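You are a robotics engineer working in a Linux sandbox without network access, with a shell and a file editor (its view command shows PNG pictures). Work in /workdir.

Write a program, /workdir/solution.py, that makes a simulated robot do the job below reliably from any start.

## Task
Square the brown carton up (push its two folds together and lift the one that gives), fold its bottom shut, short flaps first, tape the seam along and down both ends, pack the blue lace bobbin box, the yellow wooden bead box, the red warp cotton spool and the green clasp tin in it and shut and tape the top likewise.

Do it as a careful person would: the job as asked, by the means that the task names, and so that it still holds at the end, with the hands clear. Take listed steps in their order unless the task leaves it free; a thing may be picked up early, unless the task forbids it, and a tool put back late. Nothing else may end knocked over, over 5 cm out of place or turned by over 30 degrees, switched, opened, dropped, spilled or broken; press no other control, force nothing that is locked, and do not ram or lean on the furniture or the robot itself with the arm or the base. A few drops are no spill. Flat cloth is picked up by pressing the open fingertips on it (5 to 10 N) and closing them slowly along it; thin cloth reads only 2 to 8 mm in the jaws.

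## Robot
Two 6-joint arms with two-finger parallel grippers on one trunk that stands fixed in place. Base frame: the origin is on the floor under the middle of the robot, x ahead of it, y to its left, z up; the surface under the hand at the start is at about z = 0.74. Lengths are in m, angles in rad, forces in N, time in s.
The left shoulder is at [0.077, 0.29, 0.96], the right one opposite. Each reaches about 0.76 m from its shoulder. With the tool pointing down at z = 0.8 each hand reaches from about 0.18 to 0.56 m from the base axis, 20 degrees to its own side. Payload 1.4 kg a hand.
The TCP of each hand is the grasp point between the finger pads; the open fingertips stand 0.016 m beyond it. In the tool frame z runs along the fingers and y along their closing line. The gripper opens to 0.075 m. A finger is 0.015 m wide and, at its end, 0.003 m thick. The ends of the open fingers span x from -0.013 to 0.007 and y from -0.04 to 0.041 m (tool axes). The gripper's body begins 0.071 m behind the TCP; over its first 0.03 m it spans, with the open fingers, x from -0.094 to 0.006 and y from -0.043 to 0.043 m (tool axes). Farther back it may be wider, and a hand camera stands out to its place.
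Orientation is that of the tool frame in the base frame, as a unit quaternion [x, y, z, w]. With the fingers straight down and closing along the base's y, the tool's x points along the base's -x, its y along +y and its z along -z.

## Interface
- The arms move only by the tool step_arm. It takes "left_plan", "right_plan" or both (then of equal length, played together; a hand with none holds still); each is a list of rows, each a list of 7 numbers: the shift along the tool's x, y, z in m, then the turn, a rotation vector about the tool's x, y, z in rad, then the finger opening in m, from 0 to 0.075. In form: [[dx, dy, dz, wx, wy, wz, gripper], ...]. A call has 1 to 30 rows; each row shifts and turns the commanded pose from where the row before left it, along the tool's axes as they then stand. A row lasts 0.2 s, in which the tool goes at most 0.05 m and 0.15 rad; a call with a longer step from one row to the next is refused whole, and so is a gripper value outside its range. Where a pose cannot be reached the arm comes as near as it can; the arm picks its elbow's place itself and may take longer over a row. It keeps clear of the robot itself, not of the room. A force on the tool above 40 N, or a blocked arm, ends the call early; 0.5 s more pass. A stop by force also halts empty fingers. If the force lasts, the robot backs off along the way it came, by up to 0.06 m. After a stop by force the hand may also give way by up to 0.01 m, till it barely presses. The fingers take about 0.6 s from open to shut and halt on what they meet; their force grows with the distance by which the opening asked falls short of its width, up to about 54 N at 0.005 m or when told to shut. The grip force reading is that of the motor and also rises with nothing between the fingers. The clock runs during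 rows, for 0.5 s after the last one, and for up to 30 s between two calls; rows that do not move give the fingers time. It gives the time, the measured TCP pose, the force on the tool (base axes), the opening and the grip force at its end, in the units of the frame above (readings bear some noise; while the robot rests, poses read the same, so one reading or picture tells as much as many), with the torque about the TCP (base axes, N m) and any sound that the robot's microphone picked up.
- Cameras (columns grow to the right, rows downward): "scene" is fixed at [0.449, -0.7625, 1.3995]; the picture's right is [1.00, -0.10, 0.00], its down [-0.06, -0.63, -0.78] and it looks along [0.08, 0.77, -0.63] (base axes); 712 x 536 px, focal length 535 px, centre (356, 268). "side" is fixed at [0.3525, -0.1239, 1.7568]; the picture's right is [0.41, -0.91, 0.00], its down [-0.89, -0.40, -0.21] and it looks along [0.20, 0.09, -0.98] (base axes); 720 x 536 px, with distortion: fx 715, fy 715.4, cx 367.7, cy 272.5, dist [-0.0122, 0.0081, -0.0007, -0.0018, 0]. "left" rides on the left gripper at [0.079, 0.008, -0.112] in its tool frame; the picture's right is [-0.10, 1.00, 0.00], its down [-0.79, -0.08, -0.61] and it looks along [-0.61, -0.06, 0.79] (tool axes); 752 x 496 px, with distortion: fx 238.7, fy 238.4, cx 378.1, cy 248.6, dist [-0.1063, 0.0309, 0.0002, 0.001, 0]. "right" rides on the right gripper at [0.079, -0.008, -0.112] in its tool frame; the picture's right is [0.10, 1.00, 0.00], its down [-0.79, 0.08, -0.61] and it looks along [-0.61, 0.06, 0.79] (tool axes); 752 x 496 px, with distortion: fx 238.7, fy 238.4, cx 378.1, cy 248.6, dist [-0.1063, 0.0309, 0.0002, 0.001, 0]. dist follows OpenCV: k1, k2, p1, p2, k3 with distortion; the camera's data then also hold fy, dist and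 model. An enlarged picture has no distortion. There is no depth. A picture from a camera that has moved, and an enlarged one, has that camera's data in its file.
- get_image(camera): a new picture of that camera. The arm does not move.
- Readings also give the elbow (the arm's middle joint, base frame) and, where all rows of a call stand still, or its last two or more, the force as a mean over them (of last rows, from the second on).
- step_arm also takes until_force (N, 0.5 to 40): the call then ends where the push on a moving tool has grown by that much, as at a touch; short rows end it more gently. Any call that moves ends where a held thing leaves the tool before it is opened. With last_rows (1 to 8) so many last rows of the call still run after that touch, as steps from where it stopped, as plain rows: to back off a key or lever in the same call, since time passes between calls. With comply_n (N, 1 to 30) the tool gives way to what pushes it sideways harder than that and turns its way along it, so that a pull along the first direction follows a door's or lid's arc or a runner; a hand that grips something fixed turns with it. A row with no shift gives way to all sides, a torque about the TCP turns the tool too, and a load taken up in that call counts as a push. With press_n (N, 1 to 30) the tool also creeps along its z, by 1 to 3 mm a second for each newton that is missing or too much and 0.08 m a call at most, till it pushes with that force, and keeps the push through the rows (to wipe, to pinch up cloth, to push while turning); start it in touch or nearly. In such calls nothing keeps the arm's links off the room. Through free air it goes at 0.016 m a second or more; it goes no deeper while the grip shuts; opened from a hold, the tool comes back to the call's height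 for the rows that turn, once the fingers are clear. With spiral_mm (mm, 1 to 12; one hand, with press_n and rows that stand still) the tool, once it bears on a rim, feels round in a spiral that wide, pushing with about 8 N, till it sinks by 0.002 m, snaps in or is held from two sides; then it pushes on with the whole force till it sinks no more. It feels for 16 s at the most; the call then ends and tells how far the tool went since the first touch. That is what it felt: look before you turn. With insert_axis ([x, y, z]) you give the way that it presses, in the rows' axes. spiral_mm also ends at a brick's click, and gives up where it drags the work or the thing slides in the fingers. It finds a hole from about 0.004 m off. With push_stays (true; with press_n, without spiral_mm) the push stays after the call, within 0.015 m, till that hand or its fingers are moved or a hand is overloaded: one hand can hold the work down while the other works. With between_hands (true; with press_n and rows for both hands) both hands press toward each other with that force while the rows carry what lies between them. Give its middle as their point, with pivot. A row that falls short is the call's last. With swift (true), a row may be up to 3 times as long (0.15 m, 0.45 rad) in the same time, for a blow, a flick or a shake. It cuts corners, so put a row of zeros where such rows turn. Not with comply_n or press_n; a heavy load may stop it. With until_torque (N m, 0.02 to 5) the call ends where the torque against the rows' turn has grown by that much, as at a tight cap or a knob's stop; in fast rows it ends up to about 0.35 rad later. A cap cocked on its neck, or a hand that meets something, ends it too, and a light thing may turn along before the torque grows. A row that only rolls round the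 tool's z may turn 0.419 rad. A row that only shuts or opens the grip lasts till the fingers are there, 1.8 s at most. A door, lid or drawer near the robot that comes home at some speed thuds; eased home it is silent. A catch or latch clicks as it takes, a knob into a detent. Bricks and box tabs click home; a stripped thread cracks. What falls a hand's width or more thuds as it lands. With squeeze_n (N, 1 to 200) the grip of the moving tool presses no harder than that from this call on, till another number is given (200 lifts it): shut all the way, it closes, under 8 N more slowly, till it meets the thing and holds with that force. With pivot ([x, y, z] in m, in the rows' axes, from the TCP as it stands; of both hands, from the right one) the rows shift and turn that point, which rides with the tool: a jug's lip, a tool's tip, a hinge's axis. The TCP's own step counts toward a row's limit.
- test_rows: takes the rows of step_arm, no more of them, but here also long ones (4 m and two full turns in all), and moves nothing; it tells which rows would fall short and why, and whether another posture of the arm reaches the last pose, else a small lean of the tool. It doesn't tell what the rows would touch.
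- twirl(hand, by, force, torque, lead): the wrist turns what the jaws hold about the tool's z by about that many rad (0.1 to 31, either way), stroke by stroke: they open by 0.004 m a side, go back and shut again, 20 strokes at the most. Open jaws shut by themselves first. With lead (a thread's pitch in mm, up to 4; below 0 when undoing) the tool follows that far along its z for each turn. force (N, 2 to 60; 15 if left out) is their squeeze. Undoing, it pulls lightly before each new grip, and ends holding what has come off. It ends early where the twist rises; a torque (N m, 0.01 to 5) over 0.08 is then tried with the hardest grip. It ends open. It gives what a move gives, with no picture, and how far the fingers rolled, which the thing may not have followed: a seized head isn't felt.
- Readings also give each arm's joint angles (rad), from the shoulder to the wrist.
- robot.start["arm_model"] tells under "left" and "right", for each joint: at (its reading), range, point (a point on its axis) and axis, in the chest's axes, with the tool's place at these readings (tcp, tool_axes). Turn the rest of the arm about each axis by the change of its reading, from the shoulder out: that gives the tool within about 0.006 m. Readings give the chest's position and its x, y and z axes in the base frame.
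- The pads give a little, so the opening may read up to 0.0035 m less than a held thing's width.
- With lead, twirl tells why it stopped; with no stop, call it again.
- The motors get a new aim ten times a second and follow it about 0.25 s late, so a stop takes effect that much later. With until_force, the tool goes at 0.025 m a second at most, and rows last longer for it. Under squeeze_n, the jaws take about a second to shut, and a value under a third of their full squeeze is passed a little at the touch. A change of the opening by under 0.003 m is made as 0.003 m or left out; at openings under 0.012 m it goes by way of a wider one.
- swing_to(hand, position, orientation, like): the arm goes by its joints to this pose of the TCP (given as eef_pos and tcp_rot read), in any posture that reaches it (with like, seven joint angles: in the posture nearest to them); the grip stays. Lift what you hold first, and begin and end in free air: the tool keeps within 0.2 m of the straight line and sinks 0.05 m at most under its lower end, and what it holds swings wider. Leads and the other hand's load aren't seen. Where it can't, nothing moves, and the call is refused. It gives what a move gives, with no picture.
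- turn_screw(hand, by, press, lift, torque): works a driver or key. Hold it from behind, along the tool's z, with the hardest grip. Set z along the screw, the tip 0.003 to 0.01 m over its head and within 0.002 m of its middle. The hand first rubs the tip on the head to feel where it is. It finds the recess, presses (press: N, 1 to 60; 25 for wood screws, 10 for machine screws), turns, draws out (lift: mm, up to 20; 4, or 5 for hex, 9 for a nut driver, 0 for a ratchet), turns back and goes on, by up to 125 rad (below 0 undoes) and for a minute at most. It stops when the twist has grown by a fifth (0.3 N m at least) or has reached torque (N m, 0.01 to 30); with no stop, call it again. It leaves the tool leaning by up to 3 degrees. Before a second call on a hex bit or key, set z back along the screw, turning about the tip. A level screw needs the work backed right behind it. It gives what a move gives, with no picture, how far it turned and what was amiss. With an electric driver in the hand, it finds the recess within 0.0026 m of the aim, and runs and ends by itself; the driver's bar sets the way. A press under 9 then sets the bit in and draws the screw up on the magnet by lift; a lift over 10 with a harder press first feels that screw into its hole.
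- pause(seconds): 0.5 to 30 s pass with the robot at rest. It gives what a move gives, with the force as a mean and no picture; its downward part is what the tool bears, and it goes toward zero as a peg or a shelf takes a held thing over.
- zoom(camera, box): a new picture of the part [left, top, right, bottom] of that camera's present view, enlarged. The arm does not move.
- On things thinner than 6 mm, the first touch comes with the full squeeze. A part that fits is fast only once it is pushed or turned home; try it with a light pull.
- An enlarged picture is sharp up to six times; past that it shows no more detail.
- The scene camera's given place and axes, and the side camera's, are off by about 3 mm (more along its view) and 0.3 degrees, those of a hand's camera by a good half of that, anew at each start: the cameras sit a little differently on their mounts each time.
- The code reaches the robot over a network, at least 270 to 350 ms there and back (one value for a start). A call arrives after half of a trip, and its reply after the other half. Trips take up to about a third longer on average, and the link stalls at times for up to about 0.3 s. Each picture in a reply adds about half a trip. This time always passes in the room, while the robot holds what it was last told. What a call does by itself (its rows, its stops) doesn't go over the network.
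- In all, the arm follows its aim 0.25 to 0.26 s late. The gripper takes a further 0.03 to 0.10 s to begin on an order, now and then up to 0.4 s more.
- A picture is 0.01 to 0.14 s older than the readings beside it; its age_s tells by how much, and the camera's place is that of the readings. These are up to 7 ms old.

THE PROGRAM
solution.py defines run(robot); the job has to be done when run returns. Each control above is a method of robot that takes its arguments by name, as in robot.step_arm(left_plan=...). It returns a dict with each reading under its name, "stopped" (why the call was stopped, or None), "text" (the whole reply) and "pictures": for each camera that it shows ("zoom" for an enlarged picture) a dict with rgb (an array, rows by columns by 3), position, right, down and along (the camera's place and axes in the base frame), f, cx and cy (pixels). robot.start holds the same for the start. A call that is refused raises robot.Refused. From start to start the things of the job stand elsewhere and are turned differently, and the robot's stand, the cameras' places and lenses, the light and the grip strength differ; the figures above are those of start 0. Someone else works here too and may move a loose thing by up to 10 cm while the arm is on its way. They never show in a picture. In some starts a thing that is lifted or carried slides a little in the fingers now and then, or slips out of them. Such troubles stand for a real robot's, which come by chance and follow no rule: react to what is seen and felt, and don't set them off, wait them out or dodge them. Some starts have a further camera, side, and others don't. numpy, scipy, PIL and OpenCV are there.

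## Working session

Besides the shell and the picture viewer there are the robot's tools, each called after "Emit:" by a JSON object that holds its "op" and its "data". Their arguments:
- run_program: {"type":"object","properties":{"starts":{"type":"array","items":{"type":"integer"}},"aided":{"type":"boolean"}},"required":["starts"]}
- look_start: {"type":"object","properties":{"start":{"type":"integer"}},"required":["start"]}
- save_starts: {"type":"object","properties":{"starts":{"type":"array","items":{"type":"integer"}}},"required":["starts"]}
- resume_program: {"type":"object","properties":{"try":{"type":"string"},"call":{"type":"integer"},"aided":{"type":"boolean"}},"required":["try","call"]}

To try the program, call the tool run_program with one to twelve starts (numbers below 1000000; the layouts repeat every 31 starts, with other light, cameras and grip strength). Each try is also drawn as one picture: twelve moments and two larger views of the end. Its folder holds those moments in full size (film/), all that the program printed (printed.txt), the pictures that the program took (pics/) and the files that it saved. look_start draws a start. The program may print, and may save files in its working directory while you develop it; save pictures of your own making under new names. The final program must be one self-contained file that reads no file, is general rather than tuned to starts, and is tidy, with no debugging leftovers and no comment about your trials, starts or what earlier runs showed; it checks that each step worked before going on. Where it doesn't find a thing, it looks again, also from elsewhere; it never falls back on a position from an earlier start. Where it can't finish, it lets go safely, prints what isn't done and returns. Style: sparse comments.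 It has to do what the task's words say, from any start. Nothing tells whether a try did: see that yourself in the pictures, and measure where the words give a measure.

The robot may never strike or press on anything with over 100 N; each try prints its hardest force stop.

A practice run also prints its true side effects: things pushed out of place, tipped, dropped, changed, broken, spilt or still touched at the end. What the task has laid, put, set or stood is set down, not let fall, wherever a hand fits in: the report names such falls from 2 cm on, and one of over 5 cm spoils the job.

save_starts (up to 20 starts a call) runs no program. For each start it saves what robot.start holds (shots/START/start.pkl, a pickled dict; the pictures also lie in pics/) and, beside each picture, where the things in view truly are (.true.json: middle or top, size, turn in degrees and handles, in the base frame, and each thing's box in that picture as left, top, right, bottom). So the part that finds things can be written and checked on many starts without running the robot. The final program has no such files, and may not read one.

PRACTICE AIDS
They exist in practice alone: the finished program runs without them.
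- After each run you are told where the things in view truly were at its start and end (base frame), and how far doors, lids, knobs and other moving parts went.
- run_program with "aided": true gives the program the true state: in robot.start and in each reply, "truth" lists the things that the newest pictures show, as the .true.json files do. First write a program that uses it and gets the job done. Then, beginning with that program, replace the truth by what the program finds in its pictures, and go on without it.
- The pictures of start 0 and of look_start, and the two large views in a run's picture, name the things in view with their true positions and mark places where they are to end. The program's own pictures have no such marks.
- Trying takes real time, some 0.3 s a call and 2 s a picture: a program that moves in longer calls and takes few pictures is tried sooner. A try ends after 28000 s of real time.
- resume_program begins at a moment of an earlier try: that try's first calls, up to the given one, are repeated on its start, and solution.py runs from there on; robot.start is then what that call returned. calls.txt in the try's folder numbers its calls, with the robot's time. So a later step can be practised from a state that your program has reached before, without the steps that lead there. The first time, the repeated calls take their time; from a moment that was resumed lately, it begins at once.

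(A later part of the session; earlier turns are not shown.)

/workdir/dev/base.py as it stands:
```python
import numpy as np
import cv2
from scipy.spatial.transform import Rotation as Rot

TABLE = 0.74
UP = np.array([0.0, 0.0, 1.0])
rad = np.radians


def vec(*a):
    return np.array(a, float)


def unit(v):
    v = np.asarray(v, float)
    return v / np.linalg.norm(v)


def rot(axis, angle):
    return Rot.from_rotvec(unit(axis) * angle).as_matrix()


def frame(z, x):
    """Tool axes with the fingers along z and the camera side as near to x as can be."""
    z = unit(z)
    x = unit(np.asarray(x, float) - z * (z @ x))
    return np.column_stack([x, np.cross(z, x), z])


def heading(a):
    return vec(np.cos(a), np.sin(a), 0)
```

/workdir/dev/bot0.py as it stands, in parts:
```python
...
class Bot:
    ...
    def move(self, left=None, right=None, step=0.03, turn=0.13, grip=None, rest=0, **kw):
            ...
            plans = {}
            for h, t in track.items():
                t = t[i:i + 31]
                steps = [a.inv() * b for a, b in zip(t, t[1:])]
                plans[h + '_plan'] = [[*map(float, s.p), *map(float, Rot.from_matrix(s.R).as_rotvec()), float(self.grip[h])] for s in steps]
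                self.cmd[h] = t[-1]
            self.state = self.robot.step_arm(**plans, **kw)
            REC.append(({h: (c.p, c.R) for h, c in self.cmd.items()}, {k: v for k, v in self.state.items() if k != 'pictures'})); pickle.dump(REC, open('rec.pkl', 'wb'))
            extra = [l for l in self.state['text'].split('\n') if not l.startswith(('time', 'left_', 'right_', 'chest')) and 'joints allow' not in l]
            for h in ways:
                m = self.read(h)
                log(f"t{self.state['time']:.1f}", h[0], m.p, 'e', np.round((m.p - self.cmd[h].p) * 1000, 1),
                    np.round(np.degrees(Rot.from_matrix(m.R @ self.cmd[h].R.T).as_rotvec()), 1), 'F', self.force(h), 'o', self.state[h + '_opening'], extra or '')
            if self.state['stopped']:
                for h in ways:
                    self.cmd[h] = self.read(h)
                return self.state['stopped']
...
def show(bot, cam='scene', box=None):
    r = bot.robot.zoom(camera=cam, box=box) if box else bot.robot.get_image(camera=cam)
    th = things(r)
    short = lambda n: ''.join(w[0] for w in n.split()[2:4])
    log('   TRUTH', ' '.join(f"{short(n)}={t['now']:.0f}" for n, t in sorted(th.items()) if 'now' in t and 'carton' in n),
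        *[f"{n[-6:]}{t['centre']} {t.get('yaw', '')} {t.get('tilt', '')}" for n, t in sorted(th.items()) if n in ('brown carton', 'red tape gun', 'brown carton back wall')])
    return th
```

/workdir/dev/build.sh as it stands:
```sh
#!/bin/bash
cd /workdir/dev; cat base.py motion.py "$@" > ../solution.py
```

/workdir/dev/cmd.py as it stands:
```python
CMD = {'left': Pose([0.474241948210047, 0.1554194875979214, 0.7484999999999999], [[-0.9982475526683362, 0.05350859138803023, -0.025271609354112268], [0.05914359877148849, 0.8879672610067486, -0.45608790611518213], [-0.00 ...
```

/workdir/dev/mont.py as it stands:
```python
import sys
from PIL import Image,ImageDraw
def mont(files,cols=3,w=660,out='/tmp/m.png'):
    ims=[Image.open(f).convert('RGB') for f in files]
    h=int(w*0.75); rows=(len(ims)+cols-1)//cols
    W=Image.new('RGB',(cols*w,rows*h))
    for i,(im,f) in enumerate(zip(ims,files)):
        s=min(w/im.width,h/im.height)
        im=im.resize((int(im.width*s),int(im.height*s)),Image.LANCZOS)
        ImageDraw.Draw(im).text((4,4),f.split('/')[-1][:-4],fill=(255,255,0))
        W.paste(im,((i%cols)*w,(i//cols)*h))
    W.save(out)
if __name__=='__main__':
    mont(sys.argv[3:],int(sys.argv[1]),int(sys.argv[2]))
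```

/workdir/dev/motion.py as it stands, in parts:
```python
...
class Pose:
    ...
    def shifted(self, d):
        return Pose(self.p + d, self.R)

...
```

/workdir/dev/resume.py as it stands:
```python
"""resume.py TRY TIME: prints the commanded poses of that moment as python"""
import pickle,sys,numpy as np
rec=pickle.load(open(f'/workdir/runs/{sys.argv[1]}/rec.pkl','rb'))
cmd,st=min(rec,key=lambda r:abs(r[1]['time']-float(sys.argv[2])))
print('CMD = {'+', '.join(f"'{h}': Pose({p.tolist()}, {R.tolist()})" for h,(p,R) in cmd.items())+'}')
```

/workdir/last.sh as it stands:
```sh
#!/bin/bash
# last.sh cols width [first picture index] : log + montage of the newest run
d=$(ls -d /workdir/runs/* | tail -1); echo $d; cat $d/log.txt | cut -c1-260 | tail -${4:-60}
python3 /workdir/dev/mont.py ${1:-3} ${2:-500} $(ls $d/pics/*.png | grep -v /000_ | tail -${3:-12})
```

View /tmp/m.png

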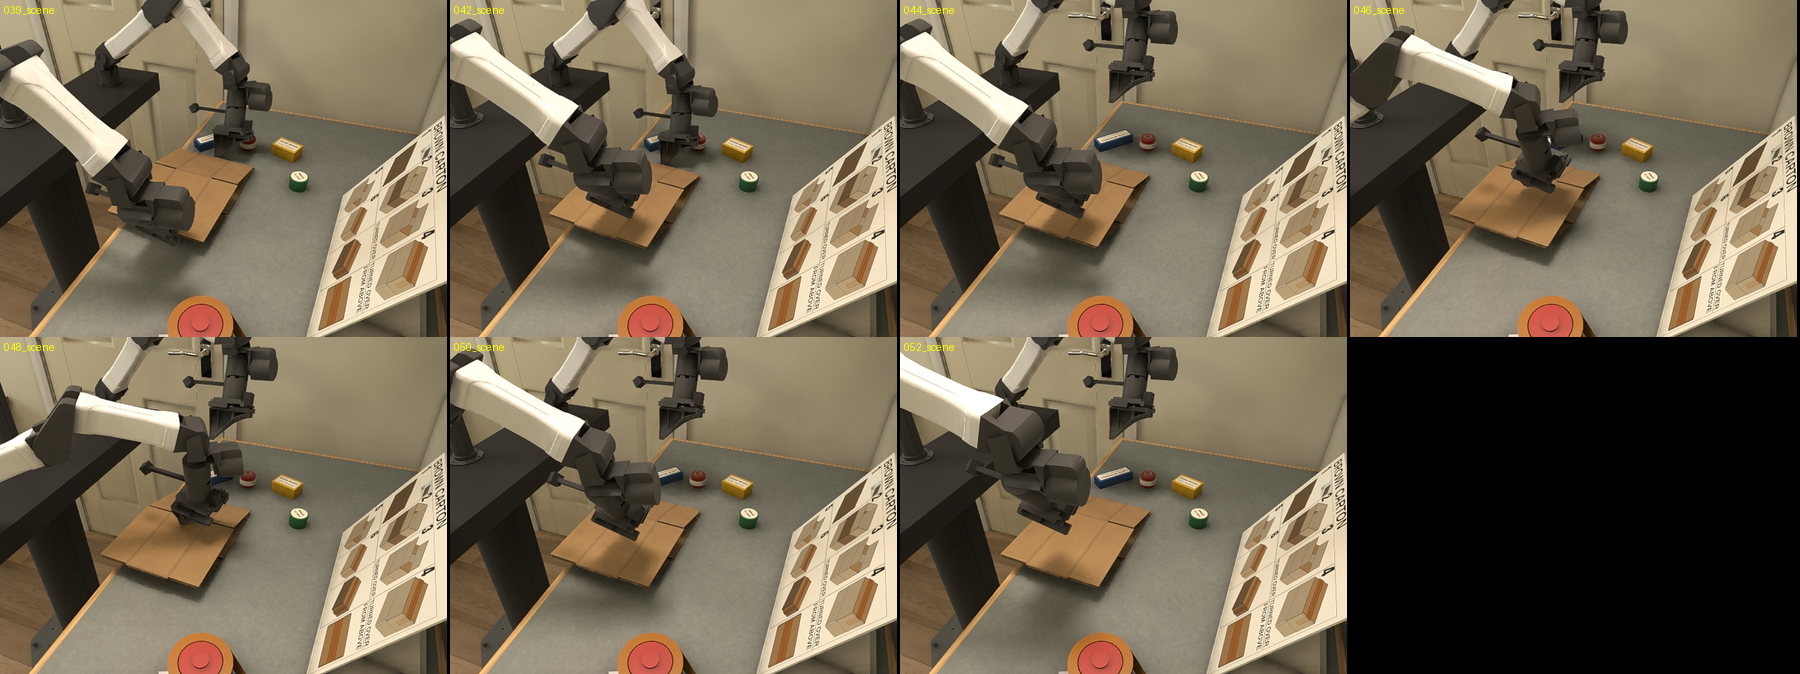

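```bash
cd /workdir/dev; sed -i "s/and 'joints allow' not in l\]/and 'joints allow' not in l and not l.startswith('stops so')]\n            extra = [e[:90] for e in extra]/" bot0.py; python3 resume.py 011_start27 32.5 > cmd.py
cat > exp3.py <<'E'


def run(robot):
    b = Bot(robot); b.cmd = CMD
    u = heading(rad(-94)); v = np.cross(UP, u)
    o = vec(0.468, 0.059, TABLE)
    def palm(deg, lean, shift=0.0, press=0.0, back=0.0, along=0.016):
        t = rad(deg); e = rad(lean)
        C = o + (0.1 + shift) * u + 0.003 * UP + 0.14 * (np.cos(t) * u + np.sin(t) * UP) + 0.003 * (UP + u * np.tan(np.pi / 2 - t / 2).clip(0, 1))
        z = np.sin(e) * u - np.cos(e) * UP
        n = np.cos(e) * u + np.sin(e) * UP
        return Pose(C + (0.005 + back) * n + (along - 0.016) * z - press * UP, frame(z, -v))
    L = b.cmd['left']
    b.move([L.shifted(k * u) for k in (0.02, 0.04)], [palm(90, 10, 0.02), palm(90, 35, 0.04)], step=0.012, turn=0.08)
    show(b)
    b.move(right=palm(96, 38, 0.04, 0.022), step=0.006)
    show(b)
    b.move(left=L.shifted(-0.05 * u + 0.2 * UP))
    show(b)
    b.move(right=[palm(a, l, 0.04, 0.018) for a, l in ((105, 42), (115, 46), (125, 50), (135, 55))], step=0.012)
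    show(b)
    b.move(right=[palm(a, 55, 0.04, p, along=0.008) for a, p in ((145, 0.01), (155, 0.005))], step=0.012)
    show(b)
    b.move(right=[palm(a, l, 0.04, 0.0) for a, l in ((145, 55), (135, 55), (125, 50), (115, 45), (105, 40))], step=0.012)
    show(b)
    b.move(right=palm(95, 35, 0.04, 0, 0.08), step=0.008)
    show(b)
E
./build.sh bot0.py cmd.py exp3.py
```

```text
(no output)
```

Emit:
{"op": "resume_program", "data": {"try": "011_start27", "call": 21, "aided": true}}

```text
start 27: the program ran to its end; ended at 51 s after 14 calls; force stops 0; side effects: none; picture: runs/014_start27/film.png
truly, at the start (base frame, m): blue lace bobbin box middle [0.439, 0.243, 0.754], turned -130.0 degrees; brown carton inside top [0.425, 0.058, 0.813], turned -93.0 degrees; yellow wooden bead box middle [0.662, 0.261, 0.758], turned -20.0 degrees; red warp cotton spool middle [0.544, 0.256, 0.761], turned 105.0 degrees; green clasp tin middle [0.721, 0.126, 0.757], turned -51.0 degrees; brown carton back bottom flap middle [0.376, -0.08, 0.75], turned to 0.0 degrees (shut 90.0, open 0.0); brown carton right bottom flap middle [0.378, -0.11, 0.744], turned to -0.0 degrees (shut 90.0, open 0.0); brown carton back wall middle [0.462, -0.084, 0.75], turned to 178.0 degrees (shut 90.0, open 0.0); brown carton right wall middle [0.46, -0.115, 0.744], turned to 2.0 degrees (shut 90.0, open 0.0); brown carton front bottom flap middle [0.384, 0.06, 0.741], turned to 0.0 degrees (shut 90.0, open 0.0); brown carton left bottom flap middle [0.389, 0.09, 0.747], turned to 0.0 degrees (shut 90.0, open 0.0); brown carton back top flap middle [0.547, -0.089, 0.75], turned to 0.0 degrees (shut 90.0, open 0.0); brown carton left wall middle [0.471, 0.085, 0.747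], turned to 2.0 degrees (shut 90.0, open 0.0); brown carton right top flap middle [0.542, -0.119, 0.744], turned to -0.0 degrees (shut 90.0, open 0.0); brown carton front top flap middle [0.554, 0.051, 0.741], turned to 0.0 degrees (shut 90.0, open 0.0); brown carton left top flap middle [0.553, 0.081, 0.747], turned to 0.0 degrees (shut 90.0, open 0.0)
truly, at the end (base frame, m): brown carton middle [0.469, 0.128, 0.741], turned -86.0 degrees; blue lace bobbin box middle [0.435, 0.271, 0.754], turned -149.0 degrees; brown carton inside top [0.424, 0.125, 0.813], turned -86.0 degrees; yellow wooden bead box middle [0.662, 0.261, 0.758], turned -20.0 degrees; red warp cotton spool middle [0.544, 0.258, 0.761], turned 105.0 degrees; green clasp tin middle [0.721, 0.126, 0.757], turned -51.0 degrees; brown carton left wall middle [0.466, 0.177, 0.792], turned to 42.2 degrees (shut 90.0, open 0.0); brown carton left top flap middle [0.547, 0.181, 0.791], turned to 1.3 degrees (shut 90.0, open 0.0); brown carton left bottom flap middle [0.384, 0.172, 0.791], turned to 0.0 degrees (shut 90.0, open 0.0); red tape gun middle [0.614, -0.372, 0.769], turned 22.0 degrees; brown carton back wall middle [0.475, 0.024, 0.839], turned to 137.8 degrees (shut 90.0, open 0.0); brown carton right bottom flap middle [0.396, -0.03, 0.789], turned to -0.0 degrees (shut 90.0, open 0.0); brown carton front top flap middle [0.554, 0.133, 0.742], turned to 0.5 degrees (shut 90.0, open 0.0); brown carton back top flap middle [0.56, 0.03, 0.839], turned to 0.0 degrees (shut 90.0, open 0.0); brown carton right wall middle [0.478, -0.025, 0.789], turned to 42.2 degrees (shut 90.0, open 0.0); brown carton front bottom flap middle [0.383, 0.122, 0.742], turned to 1.3 degrees (shut 90.0, open 0.0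)
truly, parts that move: brown carton back bottom flap turns from 90 (shut) to 0 (open) degrees: 0 at the start, 0 to 0 on the way, 0 at the end; brown carton right bottom flap turns from 90 (shut) to 0 (open) degrees: -0 at the start, -0 to -0 on the way, -0 at the end; brown carton back wall turns from 90 (shut) to 0 (open) degrees: 178 at the start, 86.9 to 178 on the way, 137.8 at the end; brown carton right wall turns from 90 (shut) to 0 (open) degrees: 2 at the start, 2 to 93.1 on the way, 42.2 at the end; brown carton front bottom flap turns from 90 (shut) to 0 (open) degrees: 0 at the start, 0 to 1.3 on the way, 1.3 at the end; brown carton left bottom flap turns from 90 (shut) to 0 (open) degrees: 0 at the start, 0 to 0 on the way, 0 at the end; brown carton back top flap turns from 90 (shut) to 0 (open) degrees: 0 at the start, 0 to 0 on the way, 0 at the end; brown carton left wall turns from 90 (shut) to 0 (open) degrees: 2 at the start, 2 to 93.1 on the way, 42.2 at the end
```

```bash
cd /workdir; ./last.sh 4 450 8
```

```text
/workdir/runs/014_start27
t34.2 l [0.4756 0.1578 0.7525] e [ 4.1 42.3  4. ] [ 3.9 -0.2  0.5] F [ 1.9 13.6 15.9] o 0.0 ['right hand out of reach, approached as far as the arm can: row 4 (row 4: joint 4 at its en']
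t34.2 r [ 0.4815 -0.047   0.8787] e [ 23.8  40.7 -10.2] [35.5 -8.4  2.2] F [-1.5 -2.4 -3.7] o 0.0 ['right hand out of reach, approached as far as the arm can: row 4 (row 4: joint 4 at its en']
   TRUTH bb=0 bt=0 bw=91 fb=0 ft=0 lb=0 lt=5 lw=89 rb=-0 rt=-0 rw=89 carton[0.477, 0.052, 0.743] -90.0 1 k wall[0.477, 0.051, 0.886]  
t36.0 r [ 0.4876 -0.0427  0.879 ] e [28.8 30.  12.7] [ 38.2 -10.3   3.3] F [-8.5 -9.1 -4.1] o 0.0 ['right hand out of reach, approached as far as the arm can: row 2 (row 2: joint 4 at its en']
   TRUTH bb=0 bt=0 bw=87 fb=0 ft=0 lb=0 lt=9 lw=93 rb=-0 rt=-0 rw=93 carton[0.48, 0.044, 0.743] -89.0 1 k wall[0.48, 0.054, 0.886]  
t39.0 l [0.4795 0.2283 0.9503] e [ 1.8 23.   1.8] [0.3 0.2 0.1] F [-6.3 -0.5 -1.9] o 0.0 
   TRUTH bb=0 bt=0 bw=115 ft=0 lb=0 lt=1 lw=65 rb=-0 rt=-0 rw=65 carton[0.474, 0.114, 0.741] -87.0 0 k wall[0.478, 0.055, 0.871]  
t40.6 r [ 0.4839 -0.0375  0.878 ] e [ 19.  -51.5  46.9] [ 55.7 -10.7   3.5] F [ 3.9  2.2 -1.8] o 0.0 ['right hand out of reach, approached as far as the arm can: row 1 (row 1: joint 4 at its en']
   TRUTH bb=0 bt=0 bw=120 ft=0 lb=0 lt=1 lw=60 rb=-0 rt=-0 rw=60 carton[0.47, 0.124, 0.741] -86.0 0 k wall[0.474, 0.054, 0.866]  
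t42.1 r [ 0.4872 -0.0336  0.8826] e [ 19.9 -82.5  73.7] [ 56.3 -11.9   4.1] F [-8.6 -5.3 -3.3] o 0.0 ['right hand out of reach, approached as far as the arm can: row 1 (row 1: joint 4 at its en']
   TRUTH bb=0 bt=0 bw=120 ft=0 lb=0 lt=1 lw=60 rb=-0 rt=-0 rw=60 carton[0.471, 0.127, 0.742] -85.0 0 k wall[0.477, 0.058, 0.866]  
t46.6 r [ 0.4454 -0.1709  0.8481] e [ -14.9 -120.3  -36.3] [52.  -4.4  0.2] F [ 5.   0.9 -1. ] o 0.0 
   TRUTH bb=0 bt=0 bw=138 ft=0 lb=0 lt=1 lw=42 rb=-0 rt=-0 rw=42 carton[0.469, 0.128, 0.741] -86.0 0 k wall[0.475, 0.024, 0.839]  
t50.6 r [ 0.44   -0.2654  0.8097] e [ -14.  -124.7 -124.5] [52.  -4.6  0.5] F [-3.   0.7  1.1] o 0.0 
   TRUTH bt=0 bw=138 fb=1 ft=0 lb=0 lt=1 lw=42 rb=-0 rw=42 carton[0.469, 0.128, 0.741] -86.0 0 k wall[0.475, 0.024, 0.839]   pe gun[0.614, -0.372, 0.769] 22.0 0
```

View /tmp/m.png

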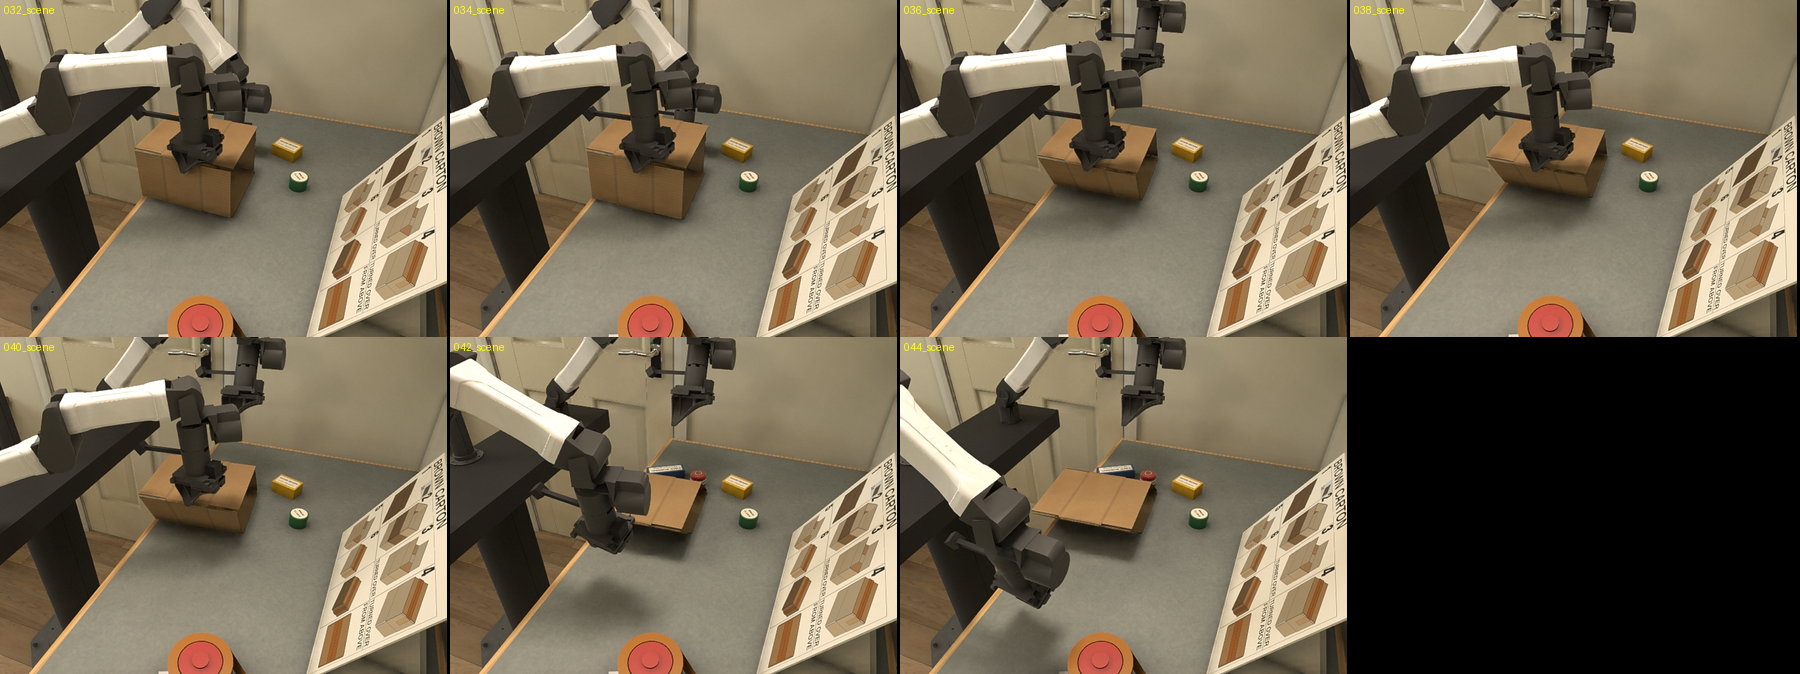

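```bash
cd /workdir; ls; ls dev runs; cat dev/base.py dev/motion.py dev/bot0.py dev/kin.py
```

```text
dev
last.sh
pics
runs
shots
solution.py
st.py
start0
dev:
base.py
bot0.py
build.sh
camx.py
cmd.py
exp1.py
exp2.py
exp3.py
kin.py
mont.py
motion.py
resume.py
stiff.py

runs:
002_start1
004_start17
005_start29
006_start27
007_start27
008_start27
009_start27
010_start27
011_start27
012_start27
013_start27
014_start27
import numpy as np
import cv2
from scipy.spatial.transform import Rotation as Rot

TABLE = 0.74
UP = np.array([0.0, 0.0, 1.0])
rad = np.radians


def vec(*a):
    return np.array(a, float)


def unit(v):
    v = np.asarray(v, float)
    return v / np.linalg.norm(v)


def rot(axis, angle):
    return Rot.from_rotvec(unit(axis) * angle).as_matrix()


def frame(z, x):
    """Tool axes with the fingers along z and the camera side as near to x as can be."""
    z = unit(z)
    x = unit(np.asarray(x, float) - z * (z @ x))
    return np.column_stack([x, np.cross(z, x), z])


def heading(a):
    return vec(np.cos(a), np.sin(a), 0)


HANDS = ('left', 'right')


class Pose:
    def __init__(self, p, R):
        self.p = np.array(p, float)
        self.R = np.array(R, float)

    def __mul__(self, o):
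        return Pose(self.p + self.R @ o.p, self.R @ o.R)

    def __call__(self, x):
        return np.asarray(x, float) @ self.R.T + self.p

    def inv(self):
        return Pose(-self.R.T @ self.p, self.R.T)

    def shifted(self, d):
        return Pose(self.p + d, self.R)

    def turned(self, axis, angle, about=None):
        r = rot(axis, angle)
        c = self.p if about is None else np.asarray(about, float)
        return Pose(c + r @ (self.p - c), r @ self.R)

    def toward(self, o, t):
        w = Rot.from_matrix(self.R.T @ o.R).as_rotvec()
        return Pose(self.p + t * (o.p - self.p), self.R @ Rot.from_rotvec(t * w).as_matrix())

    def gap(self, o):
        return np.linalg.norm(o.p - self.p), Rot.from_matrix(self.R.T @ o.R).magnitude()


np.set_printoptions(precision=4, suppress=True, linewidth=200)
import pickle
REC = []
LOG = open('log.txt', 'w')


def log(*a):
    print(*a, file=LOG, flush=True)


class Bot:
    def __init__(self, robot):
        self.robot = robot
        self.state = robot.start
        self.cmd = {h: self.read(h) for h in HANDS}
        self.grip = {h: float(min(0.075, self.state[h + '_opening'])) for h in HANDS}
        for h in HANDS:
            if self.state[h + '_gripper_force'] > 20:
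                self.grip[h] = 0.0

    def read(self, h):
        return Pose(self.state[h + '_eef_pos'], Rot.from_quat(self.state[h + '_tcp_rot']).as_matrix())

    def force(self, h):
        return np.array(self.state[h + '_ft_force'])

    def move(self, left=None, right=None, step=0.03, turn=0.13, grip=None, rest=0, **kw):
        ways = {h: ([w] if isinstance(w, Pose) else list(w)) for h, w in zip(HANDS, (left, right)) if w is not None}
        self.grip.update(grip or {})
        for h in grip or {}:
            ways.setdefault(h, [self.cmd[h]])
        count = max(len(w) for w in ways.values())
        track = {h: [self.cmd[h]] for h in ways}
        for k in range(count):
            goal = {h: w[min(k, len(w) - 1)] for h, w in ways.items()}
            gaps = [track[h][-1].gap(goal[h]) for h in ways]
            n = int(max(1, *(np.ceil(max(d / step, a / turn) - 1e-6) for d, a in gaps)))
            for h in ways:
                a = track[h][-1]
                track[h] += [a.toward(goal[h], (i + 1) / n) for i in range(n)]
        for h in ways:
            track[h] += [track[h][-1]] * rest
        total = len(next(iter(track.values()))) - 1
        for i in range(0, total, 30):
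            plans = {}
            for h, t in track.items():
                t = t[i:i + 31]
                steps = [a.inv() * b for a, b in zip(t, t[1:])]
                plans[h + '_plan'] = [[*map(float, s.p), *map(float, Rot.from_matrix(s.R).as_rotvec()), float(self.grip[h])] for s in steps]
                self.cmd[h] = t[-1]
            self.state = self.robot.step_arm(**plans, **kw)
            REC.append(({h: (c.p, c.R) for h, c in self.cmd.items()}, {k: v for k, v in self.state.items() if k != 'pictures'})); pickle.dump(REC, open('rec.pkl', 'wb'))
            extra = [l for l in self.state['text'].split('\n') if not l.startswith(('time', 'left_', 'right_', 'chest')) and 'joints allow' not in l and not l.startswith('stops so')]
            extra = [e[:90] for e in extra]
            for h in ways:
                m = self.read(h)
                log(f"t{self.state['time']:.1f}", h[0], m.p, 'e', np.round((m.p - self.cmd[h].p) * 1000, 1),
                    np.round(np.degrees(Rot.from_matrix(m.R @ self.cmd[h].R.T).as_rotvec()), 1), 'F', self.force(h), 'o', self.state[h + '_opening'], extra or '')
            if self.state['stopped']:
                for h in ways:
                    self.cmd[h] = self.read(h)
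                return self.state['stopped']
        return None

    def look(self, cam='scene'):
        r = self.robot.get_image(camera=cam)
        self.truth = r.get('truth')
        return r['pictures'][cam]


def things(r):
    t = r['truth']
    t = t['things'] if isinstance(t, dict) else t
    return {x['name']: x for x in t}


def show(bot, cam='scene', box=None):
    r = bot.robot.zoom(camera=cam, box=box) if box else bot.robot.get_image(camera=cam)
    th = things(r)
    short = lambda n: ''.join(w[0] for w in n.split()[2:4])
    log('   TRUTH', ' '.join(f"{short(n)}={t['now']:.0f}" for n, t in sorted(th.items()) if 'now' in t and 'carton' in n),
        *[f"{n[-6:]}{t['centre']} {t.get('yaw', '')} {t.get('tilt', '')}" for n, t in sorted(th.items()) if n in ('brown carton', 'red tape gun', 'brown carton back wall')])
    return th
import numpy as np,pickle
from base import *
def fk(model,q,chest=vec(0,0,0.96),allf=False):
    R=np.eye(3);t=np.zeros(3);pts=[]
    for a,p,q0,qi in zip(model['axis'],model['point'],model['at'],q):
        a=np.array(a);p=np.array(p)
        pts.append((R@p+t+chest,R@a))
        if np.linalg.norm(a)<.5: continue
        r=rot(a,qi-q0)
        t=R@(p-r@p)+t;R=R@r
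    P=R@np.array(model['tcp'])+t+chest; Q=R@np.array(model['tool_axes']).T
    return (P,Q,pts) if allf else (P,Q)
if __name__=='__main__':
    np.set_printoptions(precision=4,suppress=True)
    for s in [0,5,17]:
        d=pickle.load(open(f'/workdir/shots/{s}/start.pkl','rb'))
        for h in ['left','right']:
            m=d['arm_model'][h]
            P,Q,pts=fk(m,[0,0,0,np.pi/2,0,np.pi/2,0],allf=True)
            print(s,h,P,Q.T.ravel())
            if s==0:
                for p in pts: print('   ',*p)

LO=vec(-2.583,-1.536,0.035,-1.536,0.035,-2.059);HI=vec(3.019,2.059,3.054,1.536,3.107,2.059)
def ik(hand,p,R):
    s=1 if hand=='right' else -1
    w=p-0.044*R[:,0]-0.1663*R[:,2]-vec(0.06,-0.3*s,0.96)
    az=np.arctan2(w[1],w[0]); r=np.hypot(w[0],w[1])
    L=rot(UP,-az)@R
    z=L[:,2]
    yaw=np.arcsin(np.clip(z[1],-1,1)); pitch=np.arctan2(-z[2],z[0])
    if pitch<-2: pitch+=2*np.pi
    B=rot([0,1,0],pitch)@rot(UP,yaw)@np.array([[0,0,1],[0,1,0],[-1,0,0.]])
    M=B.T@L; roll=np.arctan2(M[1,0],M[0,0])
    a=r-0.02-0.074*np.cos(pitch); b=w[2]+0.074*np.sin(pitch)
    d=np.hypot(a,b); l1=0.264;l2=np.hypot(.245,.06)
    c=(d*d-l1*l1-l2*l2)/(2*l1*l2)
    over=max(0,d-(l1+l2))
    e=np.arccos(np.clip(c,-1,1))
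    q3=e+np.arctan2(.06,.245)
    q2=np.arctan2(a,b)-np.arctan2(l2*np.sin(e),l1+l2*np.cos(e))
    q4=pitch-q2-q3+np.pi/2
    q=vec(s*az,q2,q3,q4,np.pi/2-s*yaw,s*roll)
    m=min(np.min(q-LO),np.min(HI-q),(l1+l2-d)*10)
    return q,m
if __name__=='__main__':
    for h in ['left','right']:
        m=d['arm_model'][h]
        q=[0.3,0.5,0,1.2,0.7,2.0,-0.6]
        print(ik(h,*fk(m,q)))
```

```bash
cd /workdir; cat dev/camx.py dev/resume.py dev/build.sh last.sh st.py; cat solution.py | tail -80
```

```text
import numpy as np,cv2,json
from PIL import Image
def load(path):
    c=json.load(open(path[:-4]+'.json')); c['rgb']=np.array(Image.open(path).convert('RGB')); return c
def proj(c,P):
    P=np.asarray(P,float)-np.array(c['position']); A=np.array([c['right'],c['down'],c['along']])
    q=P@A.T; x=q[...,0]/q[...,2]; y=q[...,1]/q[...,2]
    if 'dist' in c:
        k1,k2,p1,p2,k3=c['dist']; r=x*x+y*y; g=1+k1*r+k2*r*r+k3*r**3
        x,y=x*g+2*p1*x*y+p2*(r+2*x*x),y*g+p1*(r+2*y*y)+2*p2*x*y
    return np.stack([c['f']*x+c['cx'],c.get('fy',c['f'])*y+c['cy']],-1)
def rect(c,o,u,v,ur,vr,res,grid=0.01):
    U,V=np.meshgrid(np.arange(ur[0],ur[1],res),np.arange(vr[1],vr[0],-res))
    P=np.array(o)+U[...,None]*np.array(u)+V[...,None]*np.array(v)
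    m=proj(c,P).astype(np.float32)
    im=cv2.remap(c['rgb'],m[...,0],m[...,1],cv2.INTER_CUBIC)
    ov=im.copy()
    if grid:
        for k in range(int(np.ceil(ur[0]/grid)),int(ur[1]/grid)+1):
            x=int((k*grid-ur[0])/res); cv2.line(ov,(x,0),(x,im.shape[0]),(0,255,255),1)
            if k%2==0: cv2.putText(im,str(round(k*grid*1000)),(x+1,10),0,0.35,(255,255,0))
        for k in range(int(np.ceil(vr[0]/grid)),int(vr[1]/grid)+1):
            y=int((vr[1]-k*grid)/res); cv2.line(ov,(0,y),(im.shape[1],y),(0,255,255),1)
            if k%2==0: cv2.putText(im,str(round(k*grid*1000)),(0,y),0,0.35,(255,255,0))
        im=cv2.addWeighted(im,0.8,ov,0.2,0)
    return im
"""resume.py TRY TIME: prints the commanded poses of that moment as python"""
import pickle,sys,numpy as np
rec=pickle.load(open(f'/workdir/runs/{sys.argv[1]}/rec.pkl','rb'))
cmd,st=min(rec,key=lambda r:abs(r[1]['time']-float(sys.argv[2])))
print('CMD = {'+', '.join(f"'{h}': Pose({p.tolist()}, {R.tolist()})" for h,(p,R) in cmd.items())+'}')
#!/bin/bash
cd /workdir/dev; cat base.py motion.py "$@" > ../solution.py
#!/bin/bash
# last.sh cols width [first picture index] : log + montage of the newest run
d=$(ls -d /workdir/runs/* | tail -1); echo $d; cat $d/log.txt | cut -c1-260 | tail -${4:-60}
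python3 /workdir/dev/mont.py ${1:-3} ${2:-500} $(ls $d/pics/*.png | grep -v /000_ | tail -${3:-12})
import json,pickle,numpy as np
names=set()
for s in range(31):
    d=pickle.load(open(f'shots/{s}/start.pkl','rb'))
    th={}
    for c in d['pictures']:
        for t in json.load(open(f'shots/{s}/pics/000_{c}.true.json'))['things']:
            th[t['name']]=t
    names|=set(th)
    c=th.get('brown carton back wall')
    ax=c['axis']
    print(s,'S' if 'side' in d['pictures'] else '-',np.round(d['pictures']['scene']['position'],2),'bw',c['centre'],round(np.degrees(np.arctan2(-ax[1],-ax[0]))),end=' ')
    print(' '.join(f"{n[:3]}({t['centre'][0]:.2f},{t['centre'][1]:.2f},{t.get('yaw')})" for n,t in sorted(th.items()) if not n.startswith('brown') and not n.startswith('door')))
print(names)
        count = max(len(w) for w in ways.values())
        track = {h: [self.cmd[h]] for h in ways}
        for k in range(count):
            goal = {h: w[min(k, len(w) - 1)] for h, w in ways.items()}
            gaps = [track[h][-1].gap(goal[h]) for h in ways]
            n = int(max(1, *(np.ceil(max(d / step, a / turn) - 1e-6) for d, a in gaps)))
            for h in ways:
                a = track[h][-1]
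                track[h] += [a.toward(goal[h], (i + 1) / n) for i in range(n)]
        for h in ways:
            track[h] += [track[h][-1]] * rest
        total = len(next(iter(track.values()))) - 1
        for i in range(0, total, 30):
            plans = {}
            for h, t in track.items():
                t = t[i:i + 31]
                steps = [a.inv() * b for a, b in zip(t, t[1:])]
                plans[h + '_plan'] = [[*map(float, s.p), *map(float, Rot.from_matrix(s.R).as_rotvec()), float(self.grip[h])] for s in steps]
                self.cmd[h] = t[-1]
            self.state = self.robot.step_arm(**plans, **kw)
            REC.append(({h: (c.p, c.R) for h, c in self.cmd.items()}, {k: v for k, v in self.state.items() if k != 'pictures'})); pickle.dump(REC, open('rec.pkl', 'wb'))
            extra = [l for l in self.state['text'].split('\n') if not l.startswith(('time', 'left_', 'right_', 'chest')) and 'joints allow' not in l and not l.startswith('stops so')]
            extra = [e[:90] for e in extra]
            for h in ways:
                m = self.read(h)
                log(f"t{self.state['time']:.1f}", h[0], m.p, 'e', np.round((m.p - self.cmd[h].p) * 1000, 1),
                    np.round(np.degrees(Rot.from_matrix(m.R @ self.cmd[h].R.T).as_rotvec()), 1), 'F', self.force(h), 'o', self.state[h + '_opening'], extra or '')
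            if self.state['stopped']:
                for h in ways:
                    self.cmd[h] = self.read(h)
                return self.state['stopped']
        return None

    def look(self, cam='scene'):
        r = self.robot.get_image(camera=cam)
        self.truth = r.get('truth')
        return r['pictures'][cam]


def things(r):
    t = r['truth']
    t = t['things'] if isinstance(t, dict) else t
    return {x['name']: x for x in t}


def show(bot, cam='scene', box=None):
    r = bot.robot.zoom(camera=cam, box=box) if box else bot.robot.get_image(camera=cam)
    th = things(r)
    short = lambda n: ''.join(w[0] for w in n.split()[2:4])
    log('   TRUTH', ' '.join(f"{short(n)}={t['now']:.0f}" for n, t in sorted(th.items()) if 'now' in t and 'carton' in n),
        *[f"{n[-6:]}{t['centre']} {t.get('yaw', '')} {t.get('tilt', '')}" for n, t in sorted(th.items()) if n in ('brown carton', 'red tape gun', 'brown carton back wall')])
    return th
CMD = {'left': Pose([0.474241948210047, 0.1554194875979214, 0.7484999999999999], [[-0.9982475526683362, 0.05350859138803023, -0.025271609354112268], [0.05914359877148849, 0.8879672610067486, -0.45608790611518213], [-0.001964259665935988, -0.45678329000505574, -0.8895758358094732]]), 'right': Pose([0.46048190922743965, -0.031213040769339152, 0.8875650773944144], [[-0.9975640502598238, 0.06823212742846689, 0.014503186401625729], [0.06975647374412532, 0.9757648823399446, 0.20740522838853226], [6.29079454614308e-19, 0.20791169081775931, -0.9781476007338056]])}


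def run(robot):
    b = Bot(robot); b.cmd = CMD
    u = heading(rad(-94)); v = np.cross(UP, u)
    o = vec(0.468, 0.059, TABLE)
    def palm(deg, lean, shift=0.0, press=0.0, back=0.0, along=0.016):
        t = rad(deg); e = rad(lean)
        C = o + (0.1 + shift) * u + 0.003 * UP + 0.14 * (np.cos(t) * u + np.sin(t) * UP) + 0.003 * (UP + u * np.tan(np.pi / 2 - t / 2).clip(0, 1))
        z = np.sin(e) * u - np.cos(e) * UP
        n = np.cos(e) * u + np.sin(e) * UP
        return Pose(C + (0.005 + back) * n + (along - 0.016) * z - press * UP, frame(z, -v))
    L = b.cmd['left']
    b.move([L.shifted(k * u) for k in (0.02, 0.04)], [palm(90, 10, 0.02), palm(90, 35, 0.04)], step=0.012, turn=0.08)
    show(b)
    b.move(right=palm(96, 38, 0.04, 0.022), step=0.006)
    show(b)
    b.move(left=L.shifted(-0.05 * u + 0.2 * UP))
    show(b)
    b.move(right=[palm(a, l, 0.04, 0.018) for a, l in ((105, 42), (115, 46), (125, 50), (135, 55))], step=0.012)
    show(b)
    b.move(right=[palm(a, 55, 0.04, p, along=0.008) for a, p in ((145, 0.01), (155, 0.005))], step=0.012)
    show(b)
    b.move(right=[palm(a, l, 0.04, 0.0) for a, l in ((145, 55), (135, 55), (125, 50), (115, 45), (105, 40))], step=0.012)
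    show(b)
    b.move(right=palm(95, 35, 0.04, 0, 0.08), step=0.008)
    show(b)
```

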